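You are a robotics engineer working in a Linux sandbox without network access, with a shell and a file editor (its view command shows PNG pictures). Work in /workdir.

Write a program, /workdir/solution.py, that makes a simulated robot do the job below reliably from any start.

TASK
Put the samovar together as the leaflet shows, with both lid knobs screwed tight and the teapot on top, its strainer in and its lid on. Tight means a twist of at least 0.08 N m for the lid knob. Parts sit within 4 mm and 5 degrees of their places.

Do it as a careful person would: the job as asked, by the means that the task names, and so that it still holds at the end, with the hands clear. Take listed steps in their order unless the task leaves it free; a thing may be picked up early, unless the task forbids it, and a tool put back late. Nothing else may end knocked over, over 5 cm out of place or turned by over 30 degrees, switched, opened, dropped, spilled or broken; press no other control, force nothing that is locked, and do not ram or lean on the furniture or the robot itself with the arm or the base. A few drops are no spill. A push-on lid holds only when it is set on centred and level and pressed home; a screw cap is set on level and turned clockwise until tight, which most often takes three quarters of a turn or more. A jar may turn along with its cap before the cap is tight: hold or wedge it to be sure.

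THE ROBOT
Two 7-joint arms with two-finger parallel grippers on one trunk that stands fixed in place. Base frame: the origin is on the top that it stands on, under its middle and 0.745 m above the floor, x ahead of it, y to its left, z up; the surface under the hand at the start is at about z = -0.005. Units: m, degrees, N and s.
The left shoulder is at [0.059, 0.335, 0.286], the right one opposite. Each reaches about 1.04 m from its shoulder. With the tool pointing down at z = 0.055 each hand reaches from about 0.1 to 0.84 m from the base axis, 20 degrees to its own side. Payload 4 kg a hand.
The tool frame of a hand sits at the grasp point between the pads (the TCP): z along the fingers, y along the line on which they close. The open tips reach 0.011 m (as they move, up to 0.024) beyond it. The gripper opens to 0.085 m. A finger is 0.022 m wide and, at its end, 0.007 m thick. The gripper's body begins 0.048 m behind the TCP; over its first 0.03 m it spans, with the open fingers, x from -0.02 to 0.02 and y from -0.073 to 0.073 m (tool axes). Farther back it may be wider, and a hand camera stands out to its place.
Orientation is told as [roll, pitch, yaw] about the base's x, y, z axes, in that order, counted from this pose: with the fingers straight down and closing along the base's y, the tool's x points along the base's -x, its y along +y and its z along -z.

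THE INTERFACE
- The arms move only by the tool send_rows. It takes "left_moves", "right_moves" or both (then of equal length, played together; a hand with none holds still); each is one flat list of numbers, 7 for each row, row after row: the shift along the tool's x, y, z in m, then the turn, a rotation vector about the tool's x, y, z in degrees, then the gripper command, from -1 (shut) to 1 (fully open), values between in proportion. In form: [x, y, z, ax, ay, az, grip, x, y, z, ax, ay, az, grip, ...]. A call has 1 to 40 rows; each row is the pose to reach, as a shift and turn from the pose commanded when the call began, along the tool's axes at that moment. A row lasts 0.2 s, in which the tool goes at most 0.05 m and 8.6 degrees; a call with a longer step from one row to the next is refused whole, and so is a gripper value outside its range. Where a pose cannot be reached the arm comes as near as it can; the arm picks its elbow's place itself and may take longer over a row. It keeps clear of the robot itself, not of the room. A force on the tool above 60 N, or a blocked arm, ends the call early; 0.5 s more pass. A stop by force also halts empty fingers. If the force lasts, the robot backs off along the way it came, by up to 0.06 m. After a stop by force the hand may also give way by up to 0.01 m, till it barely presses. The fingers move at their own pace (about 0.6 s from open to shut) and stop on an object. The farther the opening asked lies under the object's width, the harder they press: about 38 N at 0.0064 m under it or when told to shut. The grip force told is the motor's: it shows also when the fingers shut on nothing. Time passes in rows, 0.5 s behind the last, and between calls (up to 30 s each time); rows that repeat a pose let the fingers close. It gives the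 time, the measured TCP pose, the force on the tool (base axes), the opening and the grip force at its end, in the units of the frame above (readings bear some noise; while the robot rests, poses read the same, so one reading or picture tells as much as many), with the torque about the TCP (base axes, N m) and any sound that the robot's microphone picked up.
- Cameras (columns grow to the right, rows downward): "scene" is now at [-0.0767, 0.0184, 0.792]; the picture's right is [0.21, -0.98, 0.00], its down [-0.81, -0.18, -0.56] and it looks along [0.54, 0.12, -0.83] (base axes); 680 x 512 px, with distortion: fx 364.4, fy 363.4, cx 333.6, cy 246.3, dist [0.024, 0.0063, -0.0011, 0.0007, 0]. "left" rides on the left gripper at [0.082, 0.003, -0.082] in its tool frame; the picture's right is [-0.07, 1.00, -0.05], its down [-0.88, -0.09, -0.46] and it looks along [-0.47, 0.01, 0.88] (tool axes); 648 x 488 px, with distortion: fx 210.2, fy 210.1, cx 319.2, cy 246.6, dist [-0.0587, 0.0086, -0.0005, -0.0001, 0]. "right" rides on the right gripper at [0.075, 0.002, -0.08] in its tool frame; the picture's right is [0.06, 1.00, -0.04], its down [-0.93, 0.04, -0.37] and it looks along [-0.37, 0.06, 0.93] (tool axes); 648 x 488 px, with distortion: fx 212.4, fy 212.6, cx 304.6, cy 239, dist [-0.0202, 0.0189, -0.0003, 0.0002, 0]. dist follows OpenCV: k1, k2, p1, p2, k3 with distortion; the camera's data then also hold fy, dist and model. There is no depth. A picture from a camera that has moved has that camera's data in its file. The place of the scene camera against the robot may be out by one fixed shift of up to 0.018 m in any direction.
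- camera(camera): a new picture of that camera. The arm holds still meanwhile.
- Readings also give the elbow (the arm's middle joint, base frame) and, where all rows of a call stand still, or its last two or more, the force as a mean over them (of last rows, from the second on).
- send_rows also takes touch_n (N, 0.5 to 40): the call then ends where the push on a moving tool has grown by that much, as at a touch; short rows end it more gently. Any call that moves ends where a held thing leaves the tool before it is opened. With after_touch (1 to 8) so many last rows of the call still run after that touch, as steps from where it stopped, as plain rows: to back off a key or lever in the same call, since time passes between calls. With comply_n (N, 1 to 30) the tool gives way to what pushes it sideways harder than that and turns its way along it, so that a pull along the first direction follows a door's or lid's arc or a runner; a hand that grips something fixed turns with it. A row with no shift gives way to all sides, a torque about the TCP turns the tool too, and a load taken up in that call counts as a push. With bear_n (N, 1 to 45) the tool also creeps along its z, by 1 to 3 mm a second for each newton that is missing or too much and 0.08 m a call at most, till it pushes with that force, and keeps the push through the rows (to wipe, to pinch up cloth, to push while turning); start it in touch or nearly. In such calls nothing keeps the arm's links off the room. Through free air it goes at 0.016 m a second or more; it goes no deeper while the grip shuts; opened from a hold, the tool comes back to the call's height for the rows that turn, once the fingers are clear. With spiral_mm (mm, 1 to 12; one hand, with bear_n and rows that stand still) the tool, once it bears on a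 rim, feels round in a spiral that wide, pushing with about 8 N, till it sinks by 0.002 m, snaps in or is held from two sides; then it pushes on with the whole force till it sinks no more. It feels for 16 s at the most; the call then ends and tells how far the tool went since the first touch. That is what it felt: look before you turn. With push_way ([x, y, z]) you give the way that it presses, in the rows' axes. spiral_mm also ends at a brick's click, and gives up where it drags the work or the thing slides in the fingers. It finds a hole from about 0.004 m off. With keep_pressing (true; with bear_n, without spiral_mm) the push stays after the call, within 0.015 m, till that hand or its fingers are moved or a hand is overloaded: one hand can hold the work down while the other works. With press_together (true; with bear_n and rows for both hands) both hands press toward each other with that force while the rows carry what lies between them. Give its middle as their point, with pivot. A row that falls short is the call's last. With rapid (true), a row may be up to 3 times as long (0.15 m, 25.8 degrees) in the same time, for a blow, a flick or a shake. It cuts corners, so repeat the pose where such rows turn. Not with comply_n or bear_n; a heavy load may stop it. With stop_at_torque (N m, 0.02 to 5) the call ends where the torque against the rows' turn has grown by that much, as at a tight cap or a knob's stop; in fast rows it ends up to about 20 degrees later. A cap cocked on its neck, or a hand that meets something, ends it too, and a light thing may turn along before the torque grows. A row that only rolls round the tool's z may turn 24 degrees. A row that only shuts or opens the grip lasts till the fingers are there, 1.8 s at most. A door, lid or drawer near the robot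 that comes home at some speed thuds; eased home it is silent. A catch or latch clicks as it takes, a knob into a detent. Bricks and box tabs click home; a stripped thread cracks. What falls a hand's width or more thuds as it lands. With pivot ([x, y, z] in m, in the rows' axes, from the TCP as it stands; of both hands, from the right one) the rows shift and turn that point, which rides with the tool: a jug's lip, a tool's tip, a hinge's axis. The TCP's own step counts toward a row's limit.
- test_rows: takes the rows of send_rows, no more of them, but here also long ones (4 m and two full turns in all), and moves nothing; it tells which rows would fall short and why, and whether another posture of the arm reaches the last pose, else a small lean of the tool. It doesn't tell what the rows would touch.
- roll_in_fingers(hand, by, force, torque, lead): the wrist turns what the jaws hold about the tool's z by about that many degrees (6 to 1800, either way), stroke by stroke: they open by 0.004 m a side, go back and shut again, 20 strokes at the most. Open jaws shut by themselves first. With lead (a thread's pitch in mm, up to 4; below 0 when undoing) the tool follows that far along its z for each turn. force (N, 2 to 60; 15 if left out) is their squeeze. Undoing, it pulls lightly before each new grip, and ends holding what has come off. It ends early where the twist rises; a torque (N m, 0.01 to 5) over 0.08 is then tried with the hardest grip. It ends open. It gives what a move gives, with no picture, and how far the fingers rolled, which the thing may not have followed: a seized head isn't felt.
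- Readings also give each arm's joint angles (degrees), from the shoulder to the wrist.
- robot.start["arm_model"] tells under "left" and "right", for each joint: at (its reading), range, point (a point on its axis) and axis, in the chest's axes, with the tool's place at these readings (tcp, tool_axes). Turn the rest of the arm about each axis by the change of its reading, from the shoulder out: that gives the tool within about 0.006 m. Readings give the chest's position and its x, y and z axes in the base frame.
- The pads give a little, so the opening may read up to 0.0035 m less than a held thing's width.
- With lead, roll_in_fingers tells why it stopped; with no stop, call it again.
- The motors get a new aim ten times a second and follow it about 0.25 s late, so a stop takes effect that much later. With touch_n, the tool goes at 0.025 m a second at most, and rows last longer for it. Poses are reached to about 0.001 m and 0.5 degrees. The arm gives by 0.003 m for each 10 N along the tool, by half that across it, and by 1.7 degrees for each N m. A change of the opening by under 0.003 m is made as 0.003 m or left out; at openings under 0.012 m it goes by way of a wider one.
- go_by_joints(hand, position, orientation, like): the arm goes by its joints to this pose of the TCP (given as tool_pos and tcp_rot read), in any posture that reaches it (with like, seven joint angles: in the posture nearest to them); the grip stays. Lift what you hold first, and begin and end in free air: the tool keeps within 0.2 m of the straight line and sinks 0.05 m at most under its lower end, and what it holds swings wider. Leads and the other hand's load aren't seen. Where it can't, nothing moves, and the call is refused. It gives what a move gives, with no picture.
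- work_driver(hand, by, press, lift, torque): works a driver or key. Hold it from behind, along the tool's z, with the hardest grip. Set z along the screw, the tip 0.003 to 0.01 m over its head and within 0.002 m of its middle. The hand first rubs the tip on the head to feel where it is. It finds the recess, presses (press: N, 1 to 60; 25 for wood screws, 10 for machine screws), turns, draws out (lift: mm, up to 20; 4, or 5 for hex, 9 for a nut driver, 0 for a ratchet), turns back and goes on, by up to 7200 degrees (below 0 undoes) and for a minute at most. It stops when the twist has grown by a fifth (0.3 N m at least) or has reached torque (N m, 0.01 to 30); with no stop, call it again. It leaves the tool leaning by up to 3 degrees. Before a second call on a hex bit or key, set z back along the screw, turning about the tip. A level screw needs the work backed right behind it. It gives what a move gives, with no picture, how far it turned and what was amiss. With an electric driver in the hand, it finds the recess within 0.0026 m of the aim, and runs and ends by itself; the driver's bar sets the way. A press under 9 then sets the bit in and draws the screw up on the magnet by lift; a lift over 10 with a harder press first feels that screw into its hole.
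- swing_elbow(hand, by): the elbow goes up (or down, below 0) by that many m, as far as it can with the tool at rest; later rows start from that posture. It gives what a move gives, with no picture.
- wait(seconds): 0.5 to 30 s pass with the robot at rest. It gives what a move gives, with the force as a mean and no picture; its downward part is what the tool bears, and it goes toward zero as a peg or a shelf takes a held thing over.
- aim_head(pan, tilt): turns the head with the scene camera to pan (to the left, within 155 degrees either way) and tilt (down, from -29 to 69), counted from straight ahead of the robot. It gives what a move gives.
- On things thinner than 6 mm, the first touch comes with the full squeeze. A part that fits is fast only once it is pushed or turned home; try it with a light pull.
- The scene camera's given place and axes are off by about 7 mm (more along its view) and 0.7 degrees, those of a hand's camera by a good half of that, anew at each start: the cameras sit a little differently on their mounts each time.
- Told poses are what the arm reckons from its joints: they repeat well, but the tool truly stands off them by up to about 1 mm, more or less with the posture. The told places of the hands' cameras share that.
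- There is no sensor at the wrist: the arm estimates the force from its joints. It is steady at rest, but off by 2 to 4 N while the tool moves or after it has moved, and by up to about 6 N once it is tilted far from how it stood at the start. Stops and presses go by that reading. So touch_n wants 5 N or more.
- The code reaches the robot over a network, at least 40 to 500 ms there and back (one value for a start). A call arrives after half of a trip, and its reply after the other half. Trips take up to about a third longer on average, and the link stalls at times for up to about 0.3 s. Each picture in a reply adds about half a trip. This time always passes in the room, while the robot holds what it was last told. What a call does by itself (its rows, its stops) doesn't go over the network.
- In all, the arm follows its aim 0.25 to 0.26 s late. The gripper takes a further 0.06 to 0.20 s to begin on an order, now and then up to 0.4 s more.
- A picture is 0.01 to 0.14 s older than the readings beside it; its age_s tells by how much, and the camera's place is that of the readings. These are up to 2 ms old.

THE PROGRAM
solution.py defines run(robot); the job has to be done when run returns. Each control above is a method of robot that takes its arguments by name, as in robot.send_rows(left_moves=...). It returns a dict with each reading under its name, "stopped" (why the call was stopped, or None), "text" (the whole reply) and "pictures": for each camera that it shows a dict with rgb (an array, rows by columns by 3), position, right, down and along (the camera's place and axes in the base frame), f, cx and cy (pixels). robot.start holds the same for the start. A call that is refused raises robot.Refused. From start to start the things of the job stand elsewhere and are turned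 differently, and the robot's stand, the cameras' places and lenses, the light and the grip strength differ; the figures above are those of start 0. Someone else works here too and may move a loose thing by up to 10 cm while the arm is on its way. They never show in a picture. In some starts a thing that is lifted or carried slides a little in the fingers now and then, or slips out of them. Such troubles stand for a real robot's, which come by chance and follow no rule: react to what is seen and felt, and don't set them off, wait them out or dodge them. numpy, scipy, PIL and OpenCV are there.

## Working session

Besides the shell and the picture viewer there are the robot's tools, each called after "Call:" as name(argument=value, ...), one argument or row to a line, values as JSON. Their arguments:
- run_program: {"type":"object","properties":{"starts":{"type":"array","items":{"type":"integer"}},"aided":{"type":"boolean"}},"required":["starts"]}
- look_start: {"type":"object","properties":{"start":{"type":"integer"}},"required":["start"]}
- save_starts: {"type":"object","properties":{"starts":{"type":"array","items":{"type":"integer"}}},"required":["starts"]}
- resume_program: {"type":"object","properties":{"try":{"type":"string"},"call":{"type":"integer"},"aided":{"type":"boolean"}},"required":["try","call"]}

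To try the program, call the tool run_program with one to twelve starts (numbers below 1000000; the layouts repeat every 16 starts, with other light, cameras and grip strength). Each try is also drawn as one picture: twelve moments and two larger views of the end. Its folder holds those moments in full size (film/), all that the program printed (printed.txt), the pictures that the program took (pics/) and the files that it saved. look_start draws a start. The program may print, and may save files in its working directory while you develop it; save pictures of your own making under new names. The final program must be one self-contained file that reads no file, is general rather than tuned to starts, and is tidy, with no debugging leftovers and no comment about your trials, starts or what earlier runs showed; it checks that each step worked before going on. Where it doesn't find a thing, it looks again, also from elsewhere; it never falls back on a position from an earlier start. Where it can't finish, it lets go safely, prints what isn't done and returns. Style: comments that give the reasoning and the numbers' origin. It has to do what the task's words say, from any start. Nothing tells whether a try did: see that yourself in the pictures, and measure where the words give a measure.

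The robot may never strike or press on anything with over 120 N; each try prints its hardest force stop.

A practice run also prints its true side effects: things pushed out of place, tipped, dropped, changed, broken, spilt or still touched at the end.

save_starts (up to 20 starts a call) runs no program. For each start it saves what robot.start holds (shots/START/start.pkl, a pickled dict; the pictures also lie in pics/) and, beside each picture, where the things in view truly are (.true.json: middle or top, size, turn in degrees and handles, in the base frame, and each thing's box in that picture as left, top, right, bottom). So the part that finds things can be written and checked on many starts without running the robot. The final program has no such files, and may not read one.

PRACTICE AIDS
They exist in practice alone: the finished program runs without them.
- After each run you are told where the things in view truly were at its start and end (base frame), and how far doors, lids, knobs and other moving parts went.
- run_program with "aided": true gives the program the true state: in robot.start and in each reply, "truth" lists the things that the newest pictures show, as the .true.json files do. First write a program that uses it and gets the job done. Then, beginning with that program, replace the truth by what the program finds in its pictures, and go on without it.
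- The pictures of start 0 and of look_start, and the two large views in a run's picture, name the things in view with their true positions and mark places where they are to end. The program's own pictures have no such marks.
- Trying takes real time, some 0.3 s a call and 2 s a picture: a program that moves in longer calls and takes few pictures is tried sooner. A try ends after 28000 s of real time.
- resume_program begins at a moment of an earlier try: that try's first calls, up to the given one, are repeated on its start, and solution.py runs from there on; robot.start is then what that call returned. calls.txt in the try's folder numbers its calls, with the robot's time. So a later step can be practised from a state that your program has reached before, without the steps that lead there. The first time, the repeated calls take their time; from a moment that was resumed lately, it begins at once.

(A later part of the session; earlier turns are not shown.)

```bash
cd /workdir && ls && ls src dev runs && cat src/10_geometry.py
```

```text
dev
pics
runs
shots
solution.py
src
start0
tmp
dev:
base.py
e1.py
e2.py
e3.py
e4.py
e5.py
e6.py
fake.py
kin_test.py
tmp_parts.py
tools.py

runs:
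002_start2
003_start2
004_start1
004_start12
006_start12
007_start14
008_start14
009_start14
010_start14
011_start14
012_start14
013_start14
014_start14

src:
10_geometry.py
30_arm.py
import functools
import itertools
import math

import cv2
import numpy as np
from scipy import ndimage
from scipy.optimize import least_squares
from scipy.spatial.transform import Rotation


class Trouble(Exception):
    """A step did not go as planned; the text says what was seen or felt."""


# --------------------------------------------------------------------------------------
# Geometry. Lengths are in m, angles in degrees, and a pose is a 4 x 4 matrix.
# --------------------------------------------------------------------------------------

UP = np.array([0.0, 0.0, 1.0])
FINGERS_DOWN = np.diag([-1.0, 1.0, -1.0, 1.0])  # the tool at roll, pitch and yaw 0


def unit(v):
    return np.asarray(v, float) / (np.linalg.norm(v, axis=-1, keepdims=True) + 1e-12)


def wrap(angle, period=360.0):
    return (angle + period / 2) % period - period / 2


def heading(v):
    return math.degrees(math.atan2(v[1], v[0]))


def angle_between(a, b):
    return math.degrees(math.acos(np.clip(unit(a) @ unit(b), -1, 1)))


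def shift(x=0.0, y=0.0, z=0.0):
    pose = np.eye(4)
    pose[:3, 3] = x, y, z
    return pose


def turn(x=0.0, y=0.0, z=0.0):
    """The turn by a rotation vector."""
    pose = np.eye(4)
    pose[:3, :3] = cv2.Rodrigues(np.radians([x, y, z]))[0]
    return pose


def turn_of(pose):
    return Rotation.from_matrix(pose[:3, :3]).as_rotvec(degrees=True)


def inverse(pose):
    out = np.eye(4)
    out[:3, :3] = pose[:3, :3].T
    out[:3, 3] = -pose[:3, :3].T @ pose[:3, 3]
    return out


def carry(pose, points):
    return np.asarray(points, float) @ pose[:3, :3].T + pose[:3, 3]


def moved_to(pose, place):
    out = pose.copy()
    out[:3, 3] = place
    return out


def swing(a, b):
    """The shortest turn that takes direction a to direction b."""
    axis = np.cross(a, b)
    if np.linalg.norm(axis) < 1e-9:
        axis = np.cross(a, np.eye(3)[np.argmin(np.abs(a))])
    return turn(*unit(axis) * angle_between(a, b))


def distance(a, b):
    return float(np.linalg.norm(a[:3, 3] - b[:3, 3]))


def angle_apart(a, b):
    return math.degrees(math.acos(np.clip((np.sum(a[:3, :3] * b[:3, :3]) - 1) / 2, -1, 1)))


def tilt_of(pose):
    return angle_between(pose[:3, 2], UP)


def circle(radius, z=0.0, count=24):
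    a = np.arange(count) * 2 * np.pi / count
    return np.stack([radius * np.cos(a), radius * np.sin(a), np.full(count, z)], 1)


def between(a, b, step, step_turn=7.5):
    """Poses from a (left out) to b, in steps no longer than those given."""
    rotation = turn_of(inverse(a) @ b)
    count = max(1, math.ceil(max(distance(a, b) / step, np.linalg.norm(rotation) / step_turn)))
    return [moved_to(a @ turn(*rotation * s), a[:3, 3] * (1 - s) + b[:3, 3] * s)
            for s in np.arange(1, count + 1) / count]


class Solids:
    """Boxes and cylinders that the hands and their loads keep away from."""

    def __init__(self, solids):
        self.into = np.array([inverse(pose) for pose, _, _ in solids], np.float32)
        self.half = np.array([half for _, half, _ in solids], np.float32)
        self.round = np.array([is_round for _, _, is_round in solids])

    def gaps(self, points, which=slice(None)):
        into, half = self.into[which], self.half[which, None]
        local = points.astype(np.float32) @ into[:, :3, :3].transpose(0, 2, 1) + into[:, None, :3, 3]
        out = np.abs(local) - half
        is_round = self.round[which]
        out[is_round, :, 0] = np.hypot(local[is_round, :, 0], local[is_round, :, 1]) - half[is_round, :, 0]
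        out[is_round, :, 1] = -1
        return np.linalg.norm(np.maximum(out, 0), axis=2) + np.minimum(out.max(2), 0)

    def gap(self, points):
        """The least distance from the points to any solid (below 0: inside); exact up to 6 cm."""
        middle = points.mean(0, keepdims=True)
        near = self.gaps(middle)[:, 0] < np.linalg.norm(points - middle, axis=1).max() + 0.06
        return min(0.06, float(self.gaps(points, near).min())) if near.any() else 0.06


def box(x, y, z):
    """A box, given by its two bounds along each axis."""
    bounds = np.array([x, y, z], float)
    return shift(*bounds.mean(1)), np.abs(bounds[:, 1] - bounds[:, 0]) / 2, False


def cylinder(radius, z0, z1, x=0.0, y=0.0):
    return shift(x, y, (z0 + z1) / 2), np.array([radius, radius, abs(z1 - z0) / 2]), True


def placed(pose, solids):
    return [(pose @ own, half, is_round) for own, half, is_round in solids]


def skin(solids, spacing):
    """Points on the surfaces of solids."""
    points = []
    for pose, half, is_round in solids:
        ticks = [np.linspace(-h, h, math.ceil(2 * h / spacing) + 1) for h in half]
        if is_round:
            count = max(8, math.ceil(2 * np.pi * half[0] / spacing))
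            local = np.vstack([circle(half[0], z, count) for z in ticks[2]])
        else:
            local = np.stack(np.meshgrid(*ticks), -1).reshape(-1, 3)
            local = local[(np.abs(local) >= half - 1e-9).any(1)]
        points.append(carry(pose, local))
    return np.vstack(points)
```

```bash
cd /workdir && cat src/30_arm.py
```

```text
# --------------------------------------------------------------------------------------
# The arms
# --------------------------------------------------------------------------------------

OPEN = 0.085
# The joints' working ranges: short of their stops, of a stretched elbow and of a straight wrist.
JOINTS_LOW = np.array([-125, -60, -90, 16, -125, 12, -165])
JOINTS_HIGH = np.array([125, 120, 90, 143, 125, 114, 165])


def tip_reach(opening):
    """How far the finger tips stand beyond the TCP: 11 mm open, 24 mm shut, on a 57 mm link's arc."""
    return 0.024 - 0.0572 + math.sqrt(0.0572 ** 2 - (min(opening, OPEN) / 2 - 0.006) ** 2)


def finger_solids(opening):
    """Pads, finger backs and links, in the tool frame, as one hand's camera shows the other hand."""
    tip, y = tip_reach(opening), opening / 2
    solids = []
    for side in (-1, 1):
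        solids += [box((-0.011, 0.011), (side * y, side * (y + 0.0075)), (tip - 0.038, tip)),
                   box((-0.009, 0.009), (side * (y + 0.007), side * (y + 0.014)), (tip - 0.038, tip - 0.007)),
                   box((-0.015, 0.015), (side * y, side * (y + 0.019)), (tip - 0.045, tip - 0.038)),
                   box((-0.02, 0.02), (side * y, side * (y + 0.032)), (tip - 0.058, tip - 0.046)),
                   box((-0.02, 0.02), (side * y / 2, side * min(y + 0.048, 0.073)), (tip - 0.075, tip - 0.058))]
    return solids + [box((-0.02, 0.02), (-0.07, 0.07), (-0.093, tip - 0.075))]


# The palm, the plug box behind it, the hand camera, the wrist's housing and the wrist.
HAND_SOLIDS = [box((-0.032, 0.032), (-0.04, 0.04), (-0.09, -0.058)),
               cylinder(0.04, -0.15, -0.09),
               box((-0.054, -0.03), (-0.02, 0.02), (-0.122, -0.082)),
               box((0.064, 0.108), (-0.02, 0.02), (-0.12, -0.077)),
               box((0.04, 0.088), (-0.047, 0.047), (-0.175, -0.135)),
               cylinder(0.042, -0.35, -0.15)]


@functools.lru_cache(maxsize=None)
def hand_points(opening):
    return np.vstack([skin(finger_solids(opening), 0.011), skin(HAND_SOLIDS, 0.025)])


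class Arm:
    """One arm: its reach, its readings and its moves."""

    def __init__(self, robot, name):
        self.robot, self.name = robot, name
        model = robot.start["arm_model"][name]
        points = np.array(model["point"])
        self.shoulder = np.array([*points[0, :2], points[1, 2]]) + robot.start["chest position"]
        self.upper = np.linalg.norm(points[3] - points[1])
        self.fore = np.linalg.norm(points[5] - points[3])
        self.hand = np.linalg.norm(points[5] - model["tcp"])
        # The two arms are mirror images: their rolling joints count the other way round.
        self.signs = np.array([-1, 1, 1, 1, 1, 1, 1] if name == "left" else [1, 1, -1, 1, -1, 1, -1])
        self.asked = OPEN  # the opening last commanded
        self.held = None  # the thing in the fingers,
        self.hold = None  # and its pose in the tool frame
        self.read(robot.start)
        self.aim = self.pose  # the pose last commanded, from which rows are counted

    def read(self, reply):
        self.reply = reply
        self.pose = shift(*reply[self.name + "_tool_pos"])
        self.pose[:3, :3] = Rotation.from_euler("xyz", reply[self.name + "_tcp_rot"], degrees=True).as_matrix()
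        self.pose = self.pose @ FINGERS_DOWN
        self.force = np.array(reply[self.name + "_force"])
        self.torque = np.array(reply[self.name + "_ft_torque"])
        self.opening = reply[self.name + "_gripper_width"]
        self.joints = np.array(reply[self.name + "_joint angles"])
        return reply

    def posture(self, tool):
        """The joint angles for a pose, with the elbow straight up. A wrist out of reach is drawn in level."""
        x, y, z = tool[:3, 3] - self.hand * tool[:3, 2] - self.shoulder
        a, b = self.upper, self.fore
        shortest, longest = (math.sqrt(a * a + b * b + 2 * a * b * math.cos(math.radians(bend)))
                             for bend in (JOINTS_HIGH[3] + 1, JOINTS_LOW[3] - 1))
        d = min(max(math.sqrt(x * x + y * y + z * z), shortest), longest)
        pan = heading([x, y])
        bend = math.degrees(math.acos((d * d - a * a - b * b) / (2 * a * b)))
        lean = math.degrees(math.acos(min(z / d, 1)) - math.acos((a * a + d * d - b * b) / (2 * a * d)))
        m = (turn(z=pan) @ turn(y=lean + bend))[:3, :3].T @ tool[:3, :3] * [-1, -1, 1]
        return np.array([pan, lean, 0, bend, heading(m[:, 2]), math.degrees(math.acos(np.clip(m[2, 2], -1, 1))),
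                         heading([-m[2, 0], m[2, 1]])])

    def pose_at(self, q):
        return (shift(*self.shoulder) @ turn(z=q[0]) @ turn(y=q[1]) @ shift(z=self.upper) @ turn(y=q[3])
                @ shift(z=self.fore) @ turn(z=q[4]) @ turn(y=q[5]) @ shift(z=self.hand) @ turn(z=q[6] + 180))

    def ease(self, tool):
        """Degrees left before the first joint leaves its working range (below 0: out of reach)."""
        q = self.posture(tool)
        return float(np.minimum(q - JOINTS_LOW, JOINTS_HIGH - q).min())

    def points(self, opening=None):
        """Points on the hand and on what it holds, in the tool frame."""
        points = hand_points(round(self.opening if opening is None else opening, 3))
        return points if self.held is None else np.vstack([points, carry(self.hold, self.held.kind.skin)])

    def command(self, control, **arguments):
        """Calls a control that moves the arm by itself; later rows count from where it ended."""
        try:
            self.read(getattr(self.robot, control)(hand=self.name, **arguments))
        except self.robot.Refused as refusal:
            raise Trouble(f"{control} was refused: {refusal}") from refusal
        self.aim = self.pose
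        return self.reply

    def play(self, poses, opening=None, **options):
        """Sends poses as rows. Returns why the arm was stopped, or None."""
        if opening is not None:
            self.asked = float(np.clip(opening, 0, OPEN))
        poses = list(poses)
        while poses:
            # A call takes 40 rows, and a rotation vector only names turns under half a circle.
            back, rows = inverse(self.aim), []
            while poses and len(rows) < 40 and (not rows or np.linalg.norm(rows[-1][3:6]) < 150):
                self.aim = poses.pop(0)
                step = back @ self.aim
                rows.append([*step[:3, 3], *turn_of(step), 2 * self.asked / OPEN - 1])
            try:
                self.read(self.robot.send_rows(**{self.name + "_moves": np.ravel(rows).tolist()}, **options))
            except self.robot.Refused as refusal:
                self.aim = inverse(back)
                raise Trouble(f"a move was refused: {refusal}") from refusal
            short = distance(self.pose, self.aim) > 0.012
            yields = "bear_n" in options or "comply_n" in options
            if self.reply["stopped"] or short or yields:
                self.aim = self.pose
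            if self.reply["stopped"] or (short and not yields):
                return self.reply["stopped"] or "the arm fell short"
        return None

    def go(self, tool, step=0.03, opening=None, **options):
        """A straight move through free air."""
        stopped = self.play(between(self.aim, tool, step), opening, **options)
        if stopped:
            raise Trouble(f"the {self.name} arm stopped: {stopped}")

    def grip(self, opening):
        self.play([self.aim] * 2, opening)

    def route(self, goal, solids, points):
        """The lowest way up, across and down that keeps clear of everything: by 25 mm if there is one.

        Across, the joints move evenly, so none meets its stop and an upright load stays upright.
        Next to its ends the way may be as near to things as the ends are themselves.
        """
        def column(end, last_joint):
            postures = [self.posture(shift(z=z) @ end) for z in np.arange(0, max(0.5 - end[2, 3], 0.01), 0.03)]
            for q in postures:
                q[6] = last_joint + wrap(q[6] - last_joint)
            low, high = np.minimum(JOINTS_LOW, postures[0]), np.maximum(JOINTS_HIGH, postures[0])
            postures = np.clip(postures, low, high)
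            return postures, [end] + [self.pose_at(q) for q in postures[1:]]

        def clear(poses, margin):
            return all(solids.gap(carry(tool, points))
                       > min(margin, *(gap - 0.003 + 0.1 * distance(tool, end) for end, gap in ends))
                       for tool in poses)

        ends = [(end, solids.gap(carry(end, points))) for end in (self.aim, goal)]
        over_start, rise = column(self.aim, self.joints[6] * self.signs[6])
        over_goal, fall = column(goal, self.posture(goal)[6])
        for margin in (0.025, 0.012, 0.005):
            heights = [range(len(list(itertools.takewhile(lambda tool: clear([tool], margin), poses))))
                       for poses in (rise, fall)]
            for i, j in sorted(itertools.product(*heights), key=sum):
                qa, qb = over_start[i], over_goal[j]
                count = math.ceil(max(np.abs(qb - qa)[:4].max() / 1.2, np.abs(qb - qa).max() / 2.5, 1))
                if not clear((self.pose_at(qa + (qb - qa) * s) for s in (0.5, 0.25, 0.75, 0.1, 0.9)), margin):
                    continue
                across = [self.pose_at(qa + (qb - qa) * k / count) for k in range(1, count)]
                if clear(across, margin):
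                    return rise[1:i + 1] + across + fall[j::-1]
        raise Trouble(f"the {self.name} arm has no free way to {np.round(goal[:3, 3], 2)}")

    def travel(self, goal, solids, opening=None):
        """Goes to a pose round whatever stands in the way."""
        points = self.points() if opening is None else np.vstack([self.points(), self.points(opening)])
        fine = [self.aim]
        for tool in self.route(goal, solids, points):
            fine += between(fine[-1], tool, 0.006, 1.2)
        rows = [self.aim]
        for tool, following in zip(fine[1:], fine[2:]):  # as few rows as their limits allow
            if distance(rows[-1], following) > 0.04 or angle_apart(rows[-1], following) > 8.4:
                rows.append(tool)
        stopped = self.play(rows[1:] + [goal], opening)
        if stopped:
            raise Trouble(f"the {self.name} arm stopped: {stopped}")
```

```bash
cd /workdir && cat dev/tmp_parts.py dev/e6.py dev/tools.py dev/fake.py
```

```text
import pickle, time
np.set_printoptions(precision=4, suppress=True)
class Kind:
    def __init__(s,name,solids): s.name=name; s.solids=solids; s.skin=skin(solids,0.012)
KINDS={k.name:k for k in [
 Kind('samovar body',[cylinder(0.088,0,0.16),box((-0.12,0.12),(-0.032,0.032),(0.11,0.16)),box((-0.065,0.065),(-0.065,0.065),(0,0.02)),box((-0.006,0.006),(-0.156,0),(0.05,0.085)),cylinder(0.011,0.06,0.093,0,-0.12)]),
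 Kind('samovar lid',[cylinder(0.088,0,0.014),cylinder(0.024,0,0.036)]),
 Kind('samovar crown',[cylinder(0.028,0,0.02),cylinder(0.047,0.02,0.05)]),
 Kind('dotted teapot',[cylinder(0.046,0,0.06),cylinder(0.028,0,0.072),box((-0.078,0.078),(-0.008,0.008),(0.02,0.068))]),
 Kind('tea strainer',[cylinder(0.027,0,0.039)]),
 Kind('teapot lid',[cylinder(0.028,0,0.015),cylinder(0.007,0,0.029)]),
 Kind('lid knob',[cylinder(0.0125,0,0.03)]),
 Kind('wooden block',[cylinder(0.025,0,0.02)]),
 Kind('tap handle',[cylinder(0.0105,0,0.025),box((-0.019,0.019),(-0.004,0.004),(0.025,0.064))]),
 Kind('blue board',[box((-0.36,0.36),(-0.165,0.165),(0,0.009)),box((-2,2),(-2,2),(-0.1,0))]),
 Kind('samovar leaflet',placed(shift(0,-0.0965,0)@turn(x=-25),[box((-0.21,0.21),(0,0.1),(0,0.3))])),
]}
class Thing:
    def __init__(s,t):
        s.kind=KINDS[t['name']]; s.t=t
        s.pose=shift(*t['centre'])@turn(z=t['yaw'])@turn(y=-t['tilt'])@shift(z=-t['size'][2]/2)
        if t['name']=='samovar body': s.pose=s.pose@shift(y=0.0355)
def say(s,tag=''):
    r=s.reply; n=s.name; print(tag,n,'t',r['t'],r[n+'_tool_pos'],r[n+'_tcp_rot'],'F',r[n+'_force'],'T',r[n+'_ft_torque'],'w',r[n+'_gripper_width'],r[n+'_finger_force'],'q',np.round(r[n+'_joint angles']).astype(int),r['stopped'],{k:v for k,v in r.items() if not k.startswith(('left','right','chest','head','t','pictures','stopped','arm'))})
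def snap(a,tag,cam=None):
    rep=a.robot.camera(camera=cam or a.name); c=dict(rep['pictures'][cam or a.name]); c['truth']=rep.get('truth'); c['cam']=cam or a.name
    c['read']={k:v for k,v in a.reply.items() if k not in('pictures','truth')}
    pickle.dump(c,open(f'{tag}.pkl','wb')); return c
def tru(c,name): return [(t['centre'],t['yaw'],t['tilt'],t['foot_top_z']) for t in c['truth'] if t['name']==name]
def run(robot):
    a=Arm(robot,'right'); a.asked=0.0; say(a)
    def tr(tag):
        c=snap(a,tag); print('   ',tru(c,'lid knob')[-1:],tru(c,'samovar lid'),tru(c,'samovar body'))
    def sp(tag):
        a.play([a.aim]*3,bear_n=6,spiral_mm=4); say(a,tag); tr(tag)
    # turn to the start of a stroke first
    a.play([a.aim@turn(z=-20*k) for k in range(1,12)]); say(a,'wound')
    P=a.aim.copy()
    for i,(dx,dy) in enumerate([(0,0),(0.002,0.001),(-0.0015,-0.002)]):
        a.go(shift(dx,dy,-0.013)@P,0.005)
        a.play(between(a.aim,shift(z=-0.018)@a.aim,0.0012),touch_n=5); say(a,'touch')
        sp(f'sp{i}')
        if i<2: a.go(moved_to(a.aim,[*a.aim[:2,3],P[2,3]-0.013]),0.004)
    C=a.aim.copy()
    for k in range(4):
        a.play([C@shift(z=0.001*j*20/360)@turn(z=20*j) for j in range(1,14)],stop_at_torque=0.3); say(a,'stroke')
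        a.grip(0.036)
        C=C@shift(z=0.001*260/360)
        a.play([C@turn(z=20*j) for j in range(12,-1,-1)]); a.grip(0.022); say(a,'regrip'); tr(f's{k}')
    for k in range(3):
        a.command('roll_in_fingers',by=720,force=15,torque=0.15,lead=1.0); say(a,'roll'); tr(f'r{k}')
        if a.reply['stopped']: break
    a.grip(0); say(a,'grip')
    for k in range(5):
        a.play([a.aim@turn(z=2)]*4); say(a,'plus2')
    tr('p')
    for tq in (0.3,0.5,0.8,1.5):
        a.command('roll_in_fingers',by=120,force=15,torque=tq,lead=1.0); say(a,f'roll{tq}'); tr(f'q{tq}')
    a.go(a.aim@shift(z=-0.05))
import pickle,numpy as np,cv2,glob
from base import *
def load(p): return pickle.load(open(p,'rb'))
def camR(c): return np.array([c['right'],c['down'],c['along']])
def proj(c,P):
    q=(np.asarray(P,float)-c['position'])@camR(c).T
    x=q[...,0]/q[...,2]; y=q[...,1]/q[...,2]; k1,k2,p1,p2,k3=c['dist']; r=x*x+y*y
    s=1+k1*r+k2*r*r+k3*r**3
    return np.stack([c['f']*(x*s+2*p1*x*y+p2*(r+2*x*x))+c['cx'], c['fy']*(y*s+p1*(r+2*y*y)+2*p2*x*y)+c['cy']],-1)
def plane(c,o,ex,ey,w,h,res):
    u=(np.arange(int(w/res))+.5)*res-w/2; v=(np.arange(int(h/res))+.5)*res-h/2
    P=np.array(o)+u[None,:,None]*np.array(ex)+v[:,None,None]*np.array(ey)
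    m=proj(c,P).astype(np.float32)
    return cv2.remap(np.ascontiguousarray(c['rgb'][:,:,::-1]),m[...,0],m[...,1],cv2.INTER_CUBIC)
def sheet(ims,path,cols=3,labels=None):
    h=max(i.shape[0] for i in ims); w=max(i.shape[1] for i in ims)
    rows=(len(ims)+cols-1)//cols; S=np.zeros((rows*h,cols*w,3),np.uint8)
    for k,i in enumerate(ims):
        if i.ndim==2: i=cv2.cvtColor(i,cv2.COLOR_GRAY2BGR)
        i=np.ascontiguousarray(i).copy()
        if labels: cv2.putText(i,str(labels[k]),(4,14),0,0.45,(0,255,255),1)
        S[k//cols*h:k//cols*h+i.shape[0],k%cols*w:k%cols*w+i.shape[1]]=i
    cv2.imwrite(path,S)
def sideview(c,ctr,w,h,res,grid=0.01):
    d=np.array(ctr)-c['position']; d[2]=0; d=unit(d); ex=np.cross(d,[0,0,1.])
    im=plane(c,ctr,ex,[0,0,-1],w,h,res); return ticks(im,res,grid)
def ticks(im,res,grid=0.01):
    H,W=im.shape[:2]; s=grid/res
    for i in range(-30,31):
        for j in range(-30,31):
            x,y=int(W/2+i*s),int(H/2+j*s)
            if 0<=x<W and 0<=y<H: cv2.circle(im,(x,y),2 if i==j==0 else 1,(0,255,0),-1)
    return im
import json
def truth(s):
    th={}
    for c in ['scene','left','right']:
        for t in json.load(open(f'/workdir/shots/{s}/pics/000_{c}.true.json'))['things']:
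            th[(t['name'],tuple(t['centre']))]=t
    d={}
    for k in sorted(th): d.setdefault(k[0],[]).append(th[k])
    return d
import pickle,sys,json,numpy as np
sys.path.insert(0,'/workdir'); sys.path.insert(0,'/workdir/dev')
from scipy.spatial.transform import Rotation as Rot
import base
class Fake:
    class Refused(Exception): pass
    def __init__(s,n):
        s.start=pickle.load(open(f'/workdir/shots/{n}/start.pkl','rb')); s.r=dict(s.start)
        import tools
        s.start['truth']=s.r['truth']=[t for v in tools.truth(n).values() for t in v]
    def send_rows(s,left_moves=None,right_moves=None,**kw):
        h='left' if left_moves else 'right'; rows=np.reshape(left_moves or right_moves,(-1,7))
        p=np.array(s.r[h+'_tool_pos']); R=base.rpy2R(s.r[h+'_tcp_rot'])
        prev=np.zeros(7)
        for r in rows:
            assert np.linalg.norm(r[:3]-prev[:3])<0.05
            prev=r
        s.r=dict(s.r); p=p+R@r[:3]; R=R@Rot.from_rotvec(r[3:6],degrees=True).as_matrix()
        s.r[h+'_tool_pos']=list(p.round(4).tolist()); s.r[h+'_tcp_rot']=base.R2rpy(R).round(2).tolist(); s.r[h+'_gripper_width']=float((r[6]+1)*0.0425)
        q=base.posture(h,p,R)
        if q is not None: s.r[h+'_joint angles']=list(q)
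        s.r['t']+=0.2*len(rows)+0.7
        return s.r
    def camera(s,camera): return s.r
```

Call:
resume_program(
  try="014_start14",
  call=76,
  aided=true,
)

```text
start 14: the program ran to its end; ended at 353 s after 62 calls; force stops 0; side effects: none; picture: runs/015_start14/film.png
truly, at the start (base frame, m): tap handle middle [0.588, 0.079, 0.035], turned -134.0 degrees; samovar lid middle [0.547, -0.178, 0.021], turned 95.0 degrees; samovar crown middle [0.252, 0.196, 0.028], turned 56.0 degrees; dotted teapot middle [0.161, 0.109, 0.039], turned -47.0 degrees; tea strainer middle [0.738, -0.11, 0.022], turned -179.0 degrees; teapot lid middle [0.19, 0.314, 0.017], turned -145.0 degrees; lid knob middle [0.472, 0.167, 0.015], turned 4.0 degrees; lid knob middle [0.555, 0.103, 0.015], turned -164.0 degrees; samovar body middle [0.399, 0.019, 0.083], turned 139.0 degrees; wooden block middle [0.405, 0.185, 0.013], turned -131.0 degrees; blue board middle [0.415, 0.037, -0.002], turned 139.0 degrees; samovar leaflet middle [0.461, -0.414, 0.127], turned 147.0 degrees
truly, at the end (base frame, m): tap handle middle [0.459, 0.064, 0.107], turned 124.0 degrees; samovar lid middle [0.201, -0.041, 0.018], turned -16.0 degrees; samovar crown middle [0.252, 0.196, 0.028], turned 56.0 degrees; dotted teapot middle [0.16, 0.117, 0.039], turned -45.0 degrees; tea strainer middle [0.738, -0.111, 0.022], turned -179.0 degrees; teapot lid middle [0.19, 0.314, 0.017], turned -145.0 degrees; lid knob middle [0.472, 0.167, 0.015], turned 4.0 degrees; lid knob middle [0.26, -0.059, 0.027], turned -157.0 degrees; samovar body middle [0.389, 0.015, 0.083], turned 125.0 degrees; blue board middle [0.415, 0.037, -0.002], turned 139.0 degrees; wooden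 block middle [0.405, 0.185, 0.013], turned -131.0 degrees
{}
plus2 right t 315.3 [0.3275, 0.0344, 0.2057] [-0.1, -0.4, -35.5] F [2.4, -1.2, 0.1] T [-0.11, -0.02, 0.19] w 0.0255 41.9 q [ 12  54 -85  92  54  85  43] None {}
plus2 right t 317.0 [0.3281, 0.0345, 0.2065] [0.0, -0.4, -37.6] F [3.1, -1.9, 0.3] T [-0.3, 0.02, 0.22] w 0.0255 41.9 q [ 12  53 -85  92  54  84  42] None {}
plus2 right t 318.6 [0.3281, 0.0347, 0.207] [-0.2, -0.6, -39.5] F [3.9, -2.3, 2.1] T [-0.37, 0.08, 0.27] w 0.0255 42.2 q [ 12  53 -84  92  53  84  40] None {}
plus2 right t 320.3 [0.3281, 0.0347, 0.2076] [-0.2, -0.7, -41.5] F [3.5, -0.6, 1.5] T [-0.44, 0.04, 0.37] w 0.0255 41.9 q [ 12  52 -84  92  53  84  38] None {}
plus2 right t 322.1 [0.3279, 0.0349, 0.2077] [0.0, -0.6, -43.3] F [3.1, -0.5, 2.8] T [-0.29, 0.04, 0.36] w 0.0255 41.7 q [ 12  52 -83  92  52  84  37] None {}
    [([0.327, 0.034, 0.182], -23.0, 7, [0.165, 0.198])] [([0.355, -0.022, 0.18], 117.0, 7, [0.147, 0.212])] [([0.389, 0.015, 0.083], 125.0, 0, [0.003, 0.163])]
roll0.3 right t 335.7 [0.3308, 0.0329, 0.2088] [0.4, -0.7, -57.1] F [-0.8, 0.3, -0.2] T [-0.26, -0.19, 0.11] w 0.038 0.1 q [ 12  49 -79  92  50  81  26] the twist at the wrist rose to the torque asked for {'fingers rolled': 2.0, 'strokes': 2}
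    [([0.332, 0.029, 0.179], -31.0, 11, [0.162, 0.197])] [([0.351, -0.03, 0.181], 109.0, 11, [0.14, 0.222])] [([0.389, 0.015, 0.083], 125.0, 0, [0.003, 0.163])]
roll0.5 right t 344.8 [0.3311, 0.0239, 0.2158] [0.7, 0.6, -177.1] F [0.8, 0.1, -1.5] T [-0.11, 0.16, -0.04] w 0.0375 0.1 q [ 34  26 -29  93  15  64 -63] None {'fingers rolled': 120.0, 'strokes': 2}
    [([0.26, -0.059, 0.027], -157.0, 5, [0.011, 0.044])] [([0.201, -0.041, 0.018], -16.0, 5, [-0.009, 0.046])] [([0.389, 0.015, 0.083], 125.0, 0, [0.003, 0.163])]
roll0.8 right t 348.1 [0.3311, 0.0239, 0.2157] [0.7, 0.6, -177.1] F [0.8, 0.1, -1.6] T [-0.11, 0.15, -0.04] w 0.0 33.2 q [ 34  26 -29  93  15  64 -63] the jaws are shut, and hold nothing {'fingers rolled': 0.0, 'strokes': 0}
    [([0.26, -0.059, 0.027], -157.0, 5, [0.011, 0.044])] [([0.201, -0.041, 0.018], -16.0, 5, [-0.009, 0.046])] [([0.389, 0.015, 0.083], 125.0, 0, [0.003, 0.163])]
roll1.5 right t 351.1 [0.3311, 0.0239, 0.2157] [0.7, 0.6, -177.1] F [0.8, 0.1, -1.4] T [-0.1, 0.15, -0.04] w 0.0 33.6 q [ 34  26 -29  93  15  64 -63] the jaws are shut, and hold nothing {'fingers rolled': 0.0, 'strokes': 0}
    [([0.26, -0.059, 0.027], -157.0, 5, [0.011, 0.044])] [([0.201, -0.041, 0.018], -16.0, 5, [-0.009, 0.046])] [([0.389, 0.015, 0.083], 125.0, 0, [0.003, 0.163])]
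```

```bash
cd /workdir && cat runs/015_start14/printed.txt | cut -c1-260
```

```text
 right t 177.0 [0.3263, 0.0313, 0.2349] [-0.3, -0.2, 139.3] F [-0.4, -0.8, -0.8] T [-0.1, 0.0, 0.0] w 0.0248 42.1 q [ 46  23 -10  92   4  65 -98] None {}
wound right t 182.0 [0.3262, 0.0312, 0.2347] [0.4, 0.0, -0.5] F [0.5, -1.8, -0.7] T [0.03, 0.0, -0.01] w 0.0248 41.2 q [  12   63 -101   90   62  100   71] None {}
touch right t 186.1 [0.3259, 0.0317, 0.2154] [0.4, 0.0, -0.7] F [-1.3, 0.3, -0.2] T [-0.29, -0.22, 0.22] w 0.0248 41.8 q [  12   64 -100   92   63   97   70] stopped in row 9 (right hand): the force on the tool changed by as much as was asked; the commanded po
sp0 right t 198.0 [0.3313, 0.0316, 0.2077] [-0.2, 0.1, -0.8] F [-0.6, -1.3, 0.0] T [0.02, -0.06, 0.04] w 0.0248 42.3 q [ 12  64 -98  92  63  96  72] stopped in row 3 (right hand): it sank and bears again, or is held from two sides; the commanded pose is now th
    [([0.329, 0.031, 0.184], -1.0, 0, [0.169, 0.199])] [([0.376, -0.009, 0.174], 139.0, 0, [0.156, 0.192])] [([0.399, 0.019, 0.083], 139.0, 0, [0.003, 0.163])]
touch right t 204.6 [0.3289, 0.0327, 0.2125] [0.1, 0.0, -0.8] F [-0.6, -0.6, -3.2] T [-0.05, -0.08, 0.11] w 0.0248 41.6 q [ 12  63 -98  92  62  96  72] stopped in row 11 (right hand): the force on the tool changed by as much as was asked; the commanded pose no
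sp1 right t 221.9 [0.323, 0.039, 0.2075] [-0.2, -2.1, -4.8] F [-0.1, -1.8, 3.3] T [-0.13, -0.06, -0.01] w 0.0248 42.0 q [ 14  60 -94  93  62  92  67] None {}
    [([0.322, 0.039, 0.184], -5.0, 0, [0.169, 0.199])] [([0.365, -0.006, 0.174], 134.0, 0, [0.156, 0.192])] [([0.393, 0.016, 0.083], 129.0, 0, [0.003, 0.163])]
touch right t 227.9 [0.3249, 0.0294, 0.2144] [0.0, -0.3, -0.4] F [0.0, -0.2, -2.8] T [-0.18, -0.04, 0.08] w 0.0248 42.1 q [ 12  60 -95  93  60  93  73] stopped in row 8 (right hand): the force on the tool changed by as much as was asked; the commanded pose now
sp2 right t 241.8 [0.3267, 0.0346, 0.2062] [-0.2, -0.1, -1.6] F [1.4, -0.6, -1.6] T [0.05, 0.17, 0.15] w 0.0253 42.0 q [ 12  60 -93  92  60  92  73] stopped in row 3 (right hand): it sank and bears again, or is held from two sides; the commanded pose is now th
    [([0.325, 0.034, 0.183], -3.0, 6, [0.166, 0.2])] [([0.37, -0.01, 0.179], 135.0, 6, [0.149, 0.208])] [([0.39, 0.015, 0.083], 125.0, 0, [0.003, 0.163])]
stroke right t 247.2 [0.3263, 0.0361, 0.2075] [-0.7, 0.2, 98.2] F [-1.5, 0.2, 1.6] T [-0.15, -0.3, 0.15] w 0.0248 42.1 q [100  54  92  96 -53  88 -86] None {}
regrip right t 256.1 [0.3266, 0.0348, 0.2053] [0.1, -0.3, -1.8] F [0.7, -0.9, -1.3] T [-0.01, 0.12, -0.06] w 0.0255 20.2 q [ 12  60 -93  93  60  91  72] None {}
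    [([0.326, 0.034, 0.181], 93.0, 6, [0.164, 0.198])] [([0.365, -0.015, 0.179], 129.0, 6, [0.149, 0.208])] [([0.39, 0.015, 0.083], 125.0, 0, [0.003, 0.163])]
stroke right t 262.0 [0.326, 0.0358, 0.2052] [-0.3, -0.1, 98.3] F [-1.5, 0.8, -1.7] T [-0.11, -0.17, 0.11] w 0.0248 18.3 q [100  54  92  96 -54  88 -86] None {}
regrip right t 270.4 [0.3265, 0.0351, 0.2051] [-0.1, -0.3, -1.6] F [0.4, -2.1, 0.0] T [0.12, 0.04, 0.06] w 0.026 20.2 q [ 12  60 -93  93  60  91  72] None {}
    [([0.326, 0.034, 0.181], -170.0, 7, [0.165, 0.198])] [([0.36, -0.019, 0.179], 123.0, 7, [0.146, 0.212])] [([0.39, 0.015, 0.083], 125.0, 0, [0.003, 0.163])]
stroke right t 275.9 [0.3263, 0.0355, 0.2049] [-0.2, -0.1, 98.3] F [0.8, -0.3, 0.0] T [0.08, 0.17, 0.01] w 0.0253 17.6 q [100  54  92  96 -54  88 -86] None {}
regrip right t 284.1 [0.3267, 0.0344, 0.204] [-0.1, 0.1, -1.7] F [-0.2, -0.3, -1.0] T [-0.14, -0.07, 0.18] w 0.026 19.5 q [ 12  60 -93  93  60  91  72] None {}
    [([0.326, 0.033, 0.181], -78.0, 8, [0.164, 0.198])] [([0.356, -0.022, 0.179], 119.0, 8, [0.144, 0.215])] [([0.39, 0.015, 0.083], 125.0, 0, [0.003, 0.163])]
stroke right t 289.8 [0.3266, 0.0356, 0.2047] [-0.2, 0.1, 98.3] F [0.9, 0.3, 0.0] T [-0.07, 0.03, 0.16] w 0.0253 20.4 q [100  54  92  96 -54  88 -86] None {}
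regrip right t 298.2 [0.3272, 0.0347, 0.2032] [0.1, -0.1, -1.8] F [1.5, -1.4, -0.9] T [0.0, 0.25, 0.1] w 0.0265 18.8 q [ 12  60 -93  93  60  91  72] None {}
    [([0.326, 0.034, 0.18], 14.0, 8, [0.163, 0.197])] [([0.356, -0.021, 0.179], 119.0, 8, [0.144, 0.215])] [([0.39, 0.015, 0.083], 125.0, 0, [0.003, 0.163])]
roll right t 311.2 [0.3268, 0.0346, 0.2057] [-0.1, -0.2, -34.0] F [-0.4, -0.6, 0.0] T [-0.12, -0.08, 0.05] w 0.038 0.2 q [ 12  54 -85  92  54  85  45] the twist at the wrist rose to the torque asked for {'fingers rolled': 22.0, 'strokes': 2}
    [([0.325, 0.035, 0.18], -19.0, 8, [0.163, 0.197])] [([0.357, -0.019, 0.179], 121.0, 8, [0.144, 0.214])] [([0.39, 0.015, 0.083], 125.0, 0, [0.003, 0.163])]
grip right t 313.6 [0.3268, 0.0346, 0.2056] [-0.1, -0.2, -34.0] F [-0.6, -0.6, 0.0] T [-0.07, -0.08, 0.08] w 0.026 41.5 q [ 12  54 -85  92  54  85  45] None {}
plus2 right t 315.3 [0.3275, 0.0344, 0.2057] [-0.1, -0.4, -35.5] F [2.4, -1.2, 0.1] T [-0.11, -0.02, 0.19] w 0.0255 41.9 q [ 12  54 -85  92  54  85  43] None {}
plus2 right t 317.0 [0.3281, 0.0345, 0.2065] [0.0, -0.4, -37.6] F [3.1, -1.9, 0.3] T [-0.3, 0.02, 0.22] w 0.0255 41.9 q [ 12  53 -85  92  54  84  42] None {}
plus2 right t 318.6 [0.3281, 0.0347, 0.207] [-0.2, -0.6, -39.5] F [3.9, -2.3, 2.1] T [-0.37, 0.08, 0.27] w 0.0255 42.2 q [ 12  53 -84  92  53  84  40] None {}
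plus2 right t 320.3 [0.3281, 0.0347, 0.2076] [-0.2, -0.7, -41.5] F [3.5, -0.6, 1.5] T [-0.44, 0.04, 0.37] w 0.0255 41.9 q [ 12  52 -84  92  53  84  38] None {}
plus2 right t 322.1 [0.3279, 0.0349, 0.2077] [0.0, -0.6, -43.3] F [3.1, -0.5, 2.8] T [-0.29, 0.04, 0.36] w 0.0255 41.7 q [ 12  52 -83  92  52  84  37] None {}
    [([0.327, 0.034, 0.182], -23.0, 7, [0.165, 0.198])] [([0.355, -0.022, 0.18], 117.0, 7, [0.147, 0.212])] [([0.389, 0.015, 0.083], 125.0, 0, [0.003, 0.163])]
roll0.3 right t 335.7 [0.3308, 0.0329, 0.2088] [0.4, -0.7, -57.1] F [-0.8, 0.3, -0.2] T [-0.26, -0.19, 0.11] w 0.038 0.1 q [ 12  49 -79  92  50  81  26] the twist at the wrist rose to the torque asked for {'fingers rolled': 2.0, 'strokes': 2}
    [([0.332, 0.029, 0.179], -31.0, 11, [0.162, 0.197])] [([0.351, -0.03, 0.181], 109.0, 11, [0.14, 0.222])] [([0.389, 0.015, 0.083], 125.0, 0, [0.003, 0.163])]
roll0.5 right t 344.8 [0.3311, 0.0239, 0.2158] [0.7, 0.6, -177.1] F [0.8, 0.1, -1.5] T [-0.11, 0.16, -0.04] w 0.0375 0.1 q [ 34  26 -29  93  15  64 -63] None {'fingers rolled': 120.0, 'strokes': 2}
    [([0.26, -0.059, 0.027], -157.0, 5, [0.011, 0.044])] [([0.201, -0.041, 0.018], -16.0, 5, [-0.009, 0.046])] [([0.389, 0.015, 0.083], 125.0, 0, [0.003, 0.163])]
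roll0.8 right t 348.1 [0.3311, 0.0239, 0.2157] [0.7, 0.6, -177.1] F [0.8, 0.1, -1.6] T [-0.11, 0.15, -0.04] w 0.0 33.2 q [ 34  26 -29  93  15  64 -63] the jaws are shut, and hold nothing {'fingers rolled': 0.0, 'strokes': 0}
    [([0.26, -0.059, 0.027], -157.0, 5, [0.011, 0.044])] [([0.201, -0.041, 0.018], -16.0, 5, [-0.009, 0.046])] [([0.389, 0.015, 0.083], 125.0, 0, [0.003, 0.163])]
roll1.5 right t 351.1 [0.3311, 0.0239, 0.2157] [0.7, 0.6, -177.1] F [0.8, 0.1, -1.4] T [-0.1, 0.15, -0.04] w 0.0 33.6 q [ 34  26 -29  93  15  64 -63] the jaws are shut, and hold nothing {'fingers rolled': 0.0, 'strokes': 0}
    [([0.26, -0.059, 0.027], -157.0, 5, [0.011, 0.044])] [([0.201, -0.041, 0.018], -16.0, 5, [-0.009, 0.046])] [([0.389, 0.015, 0.083], 125.0, 0, [0.003, 0.163])]
```

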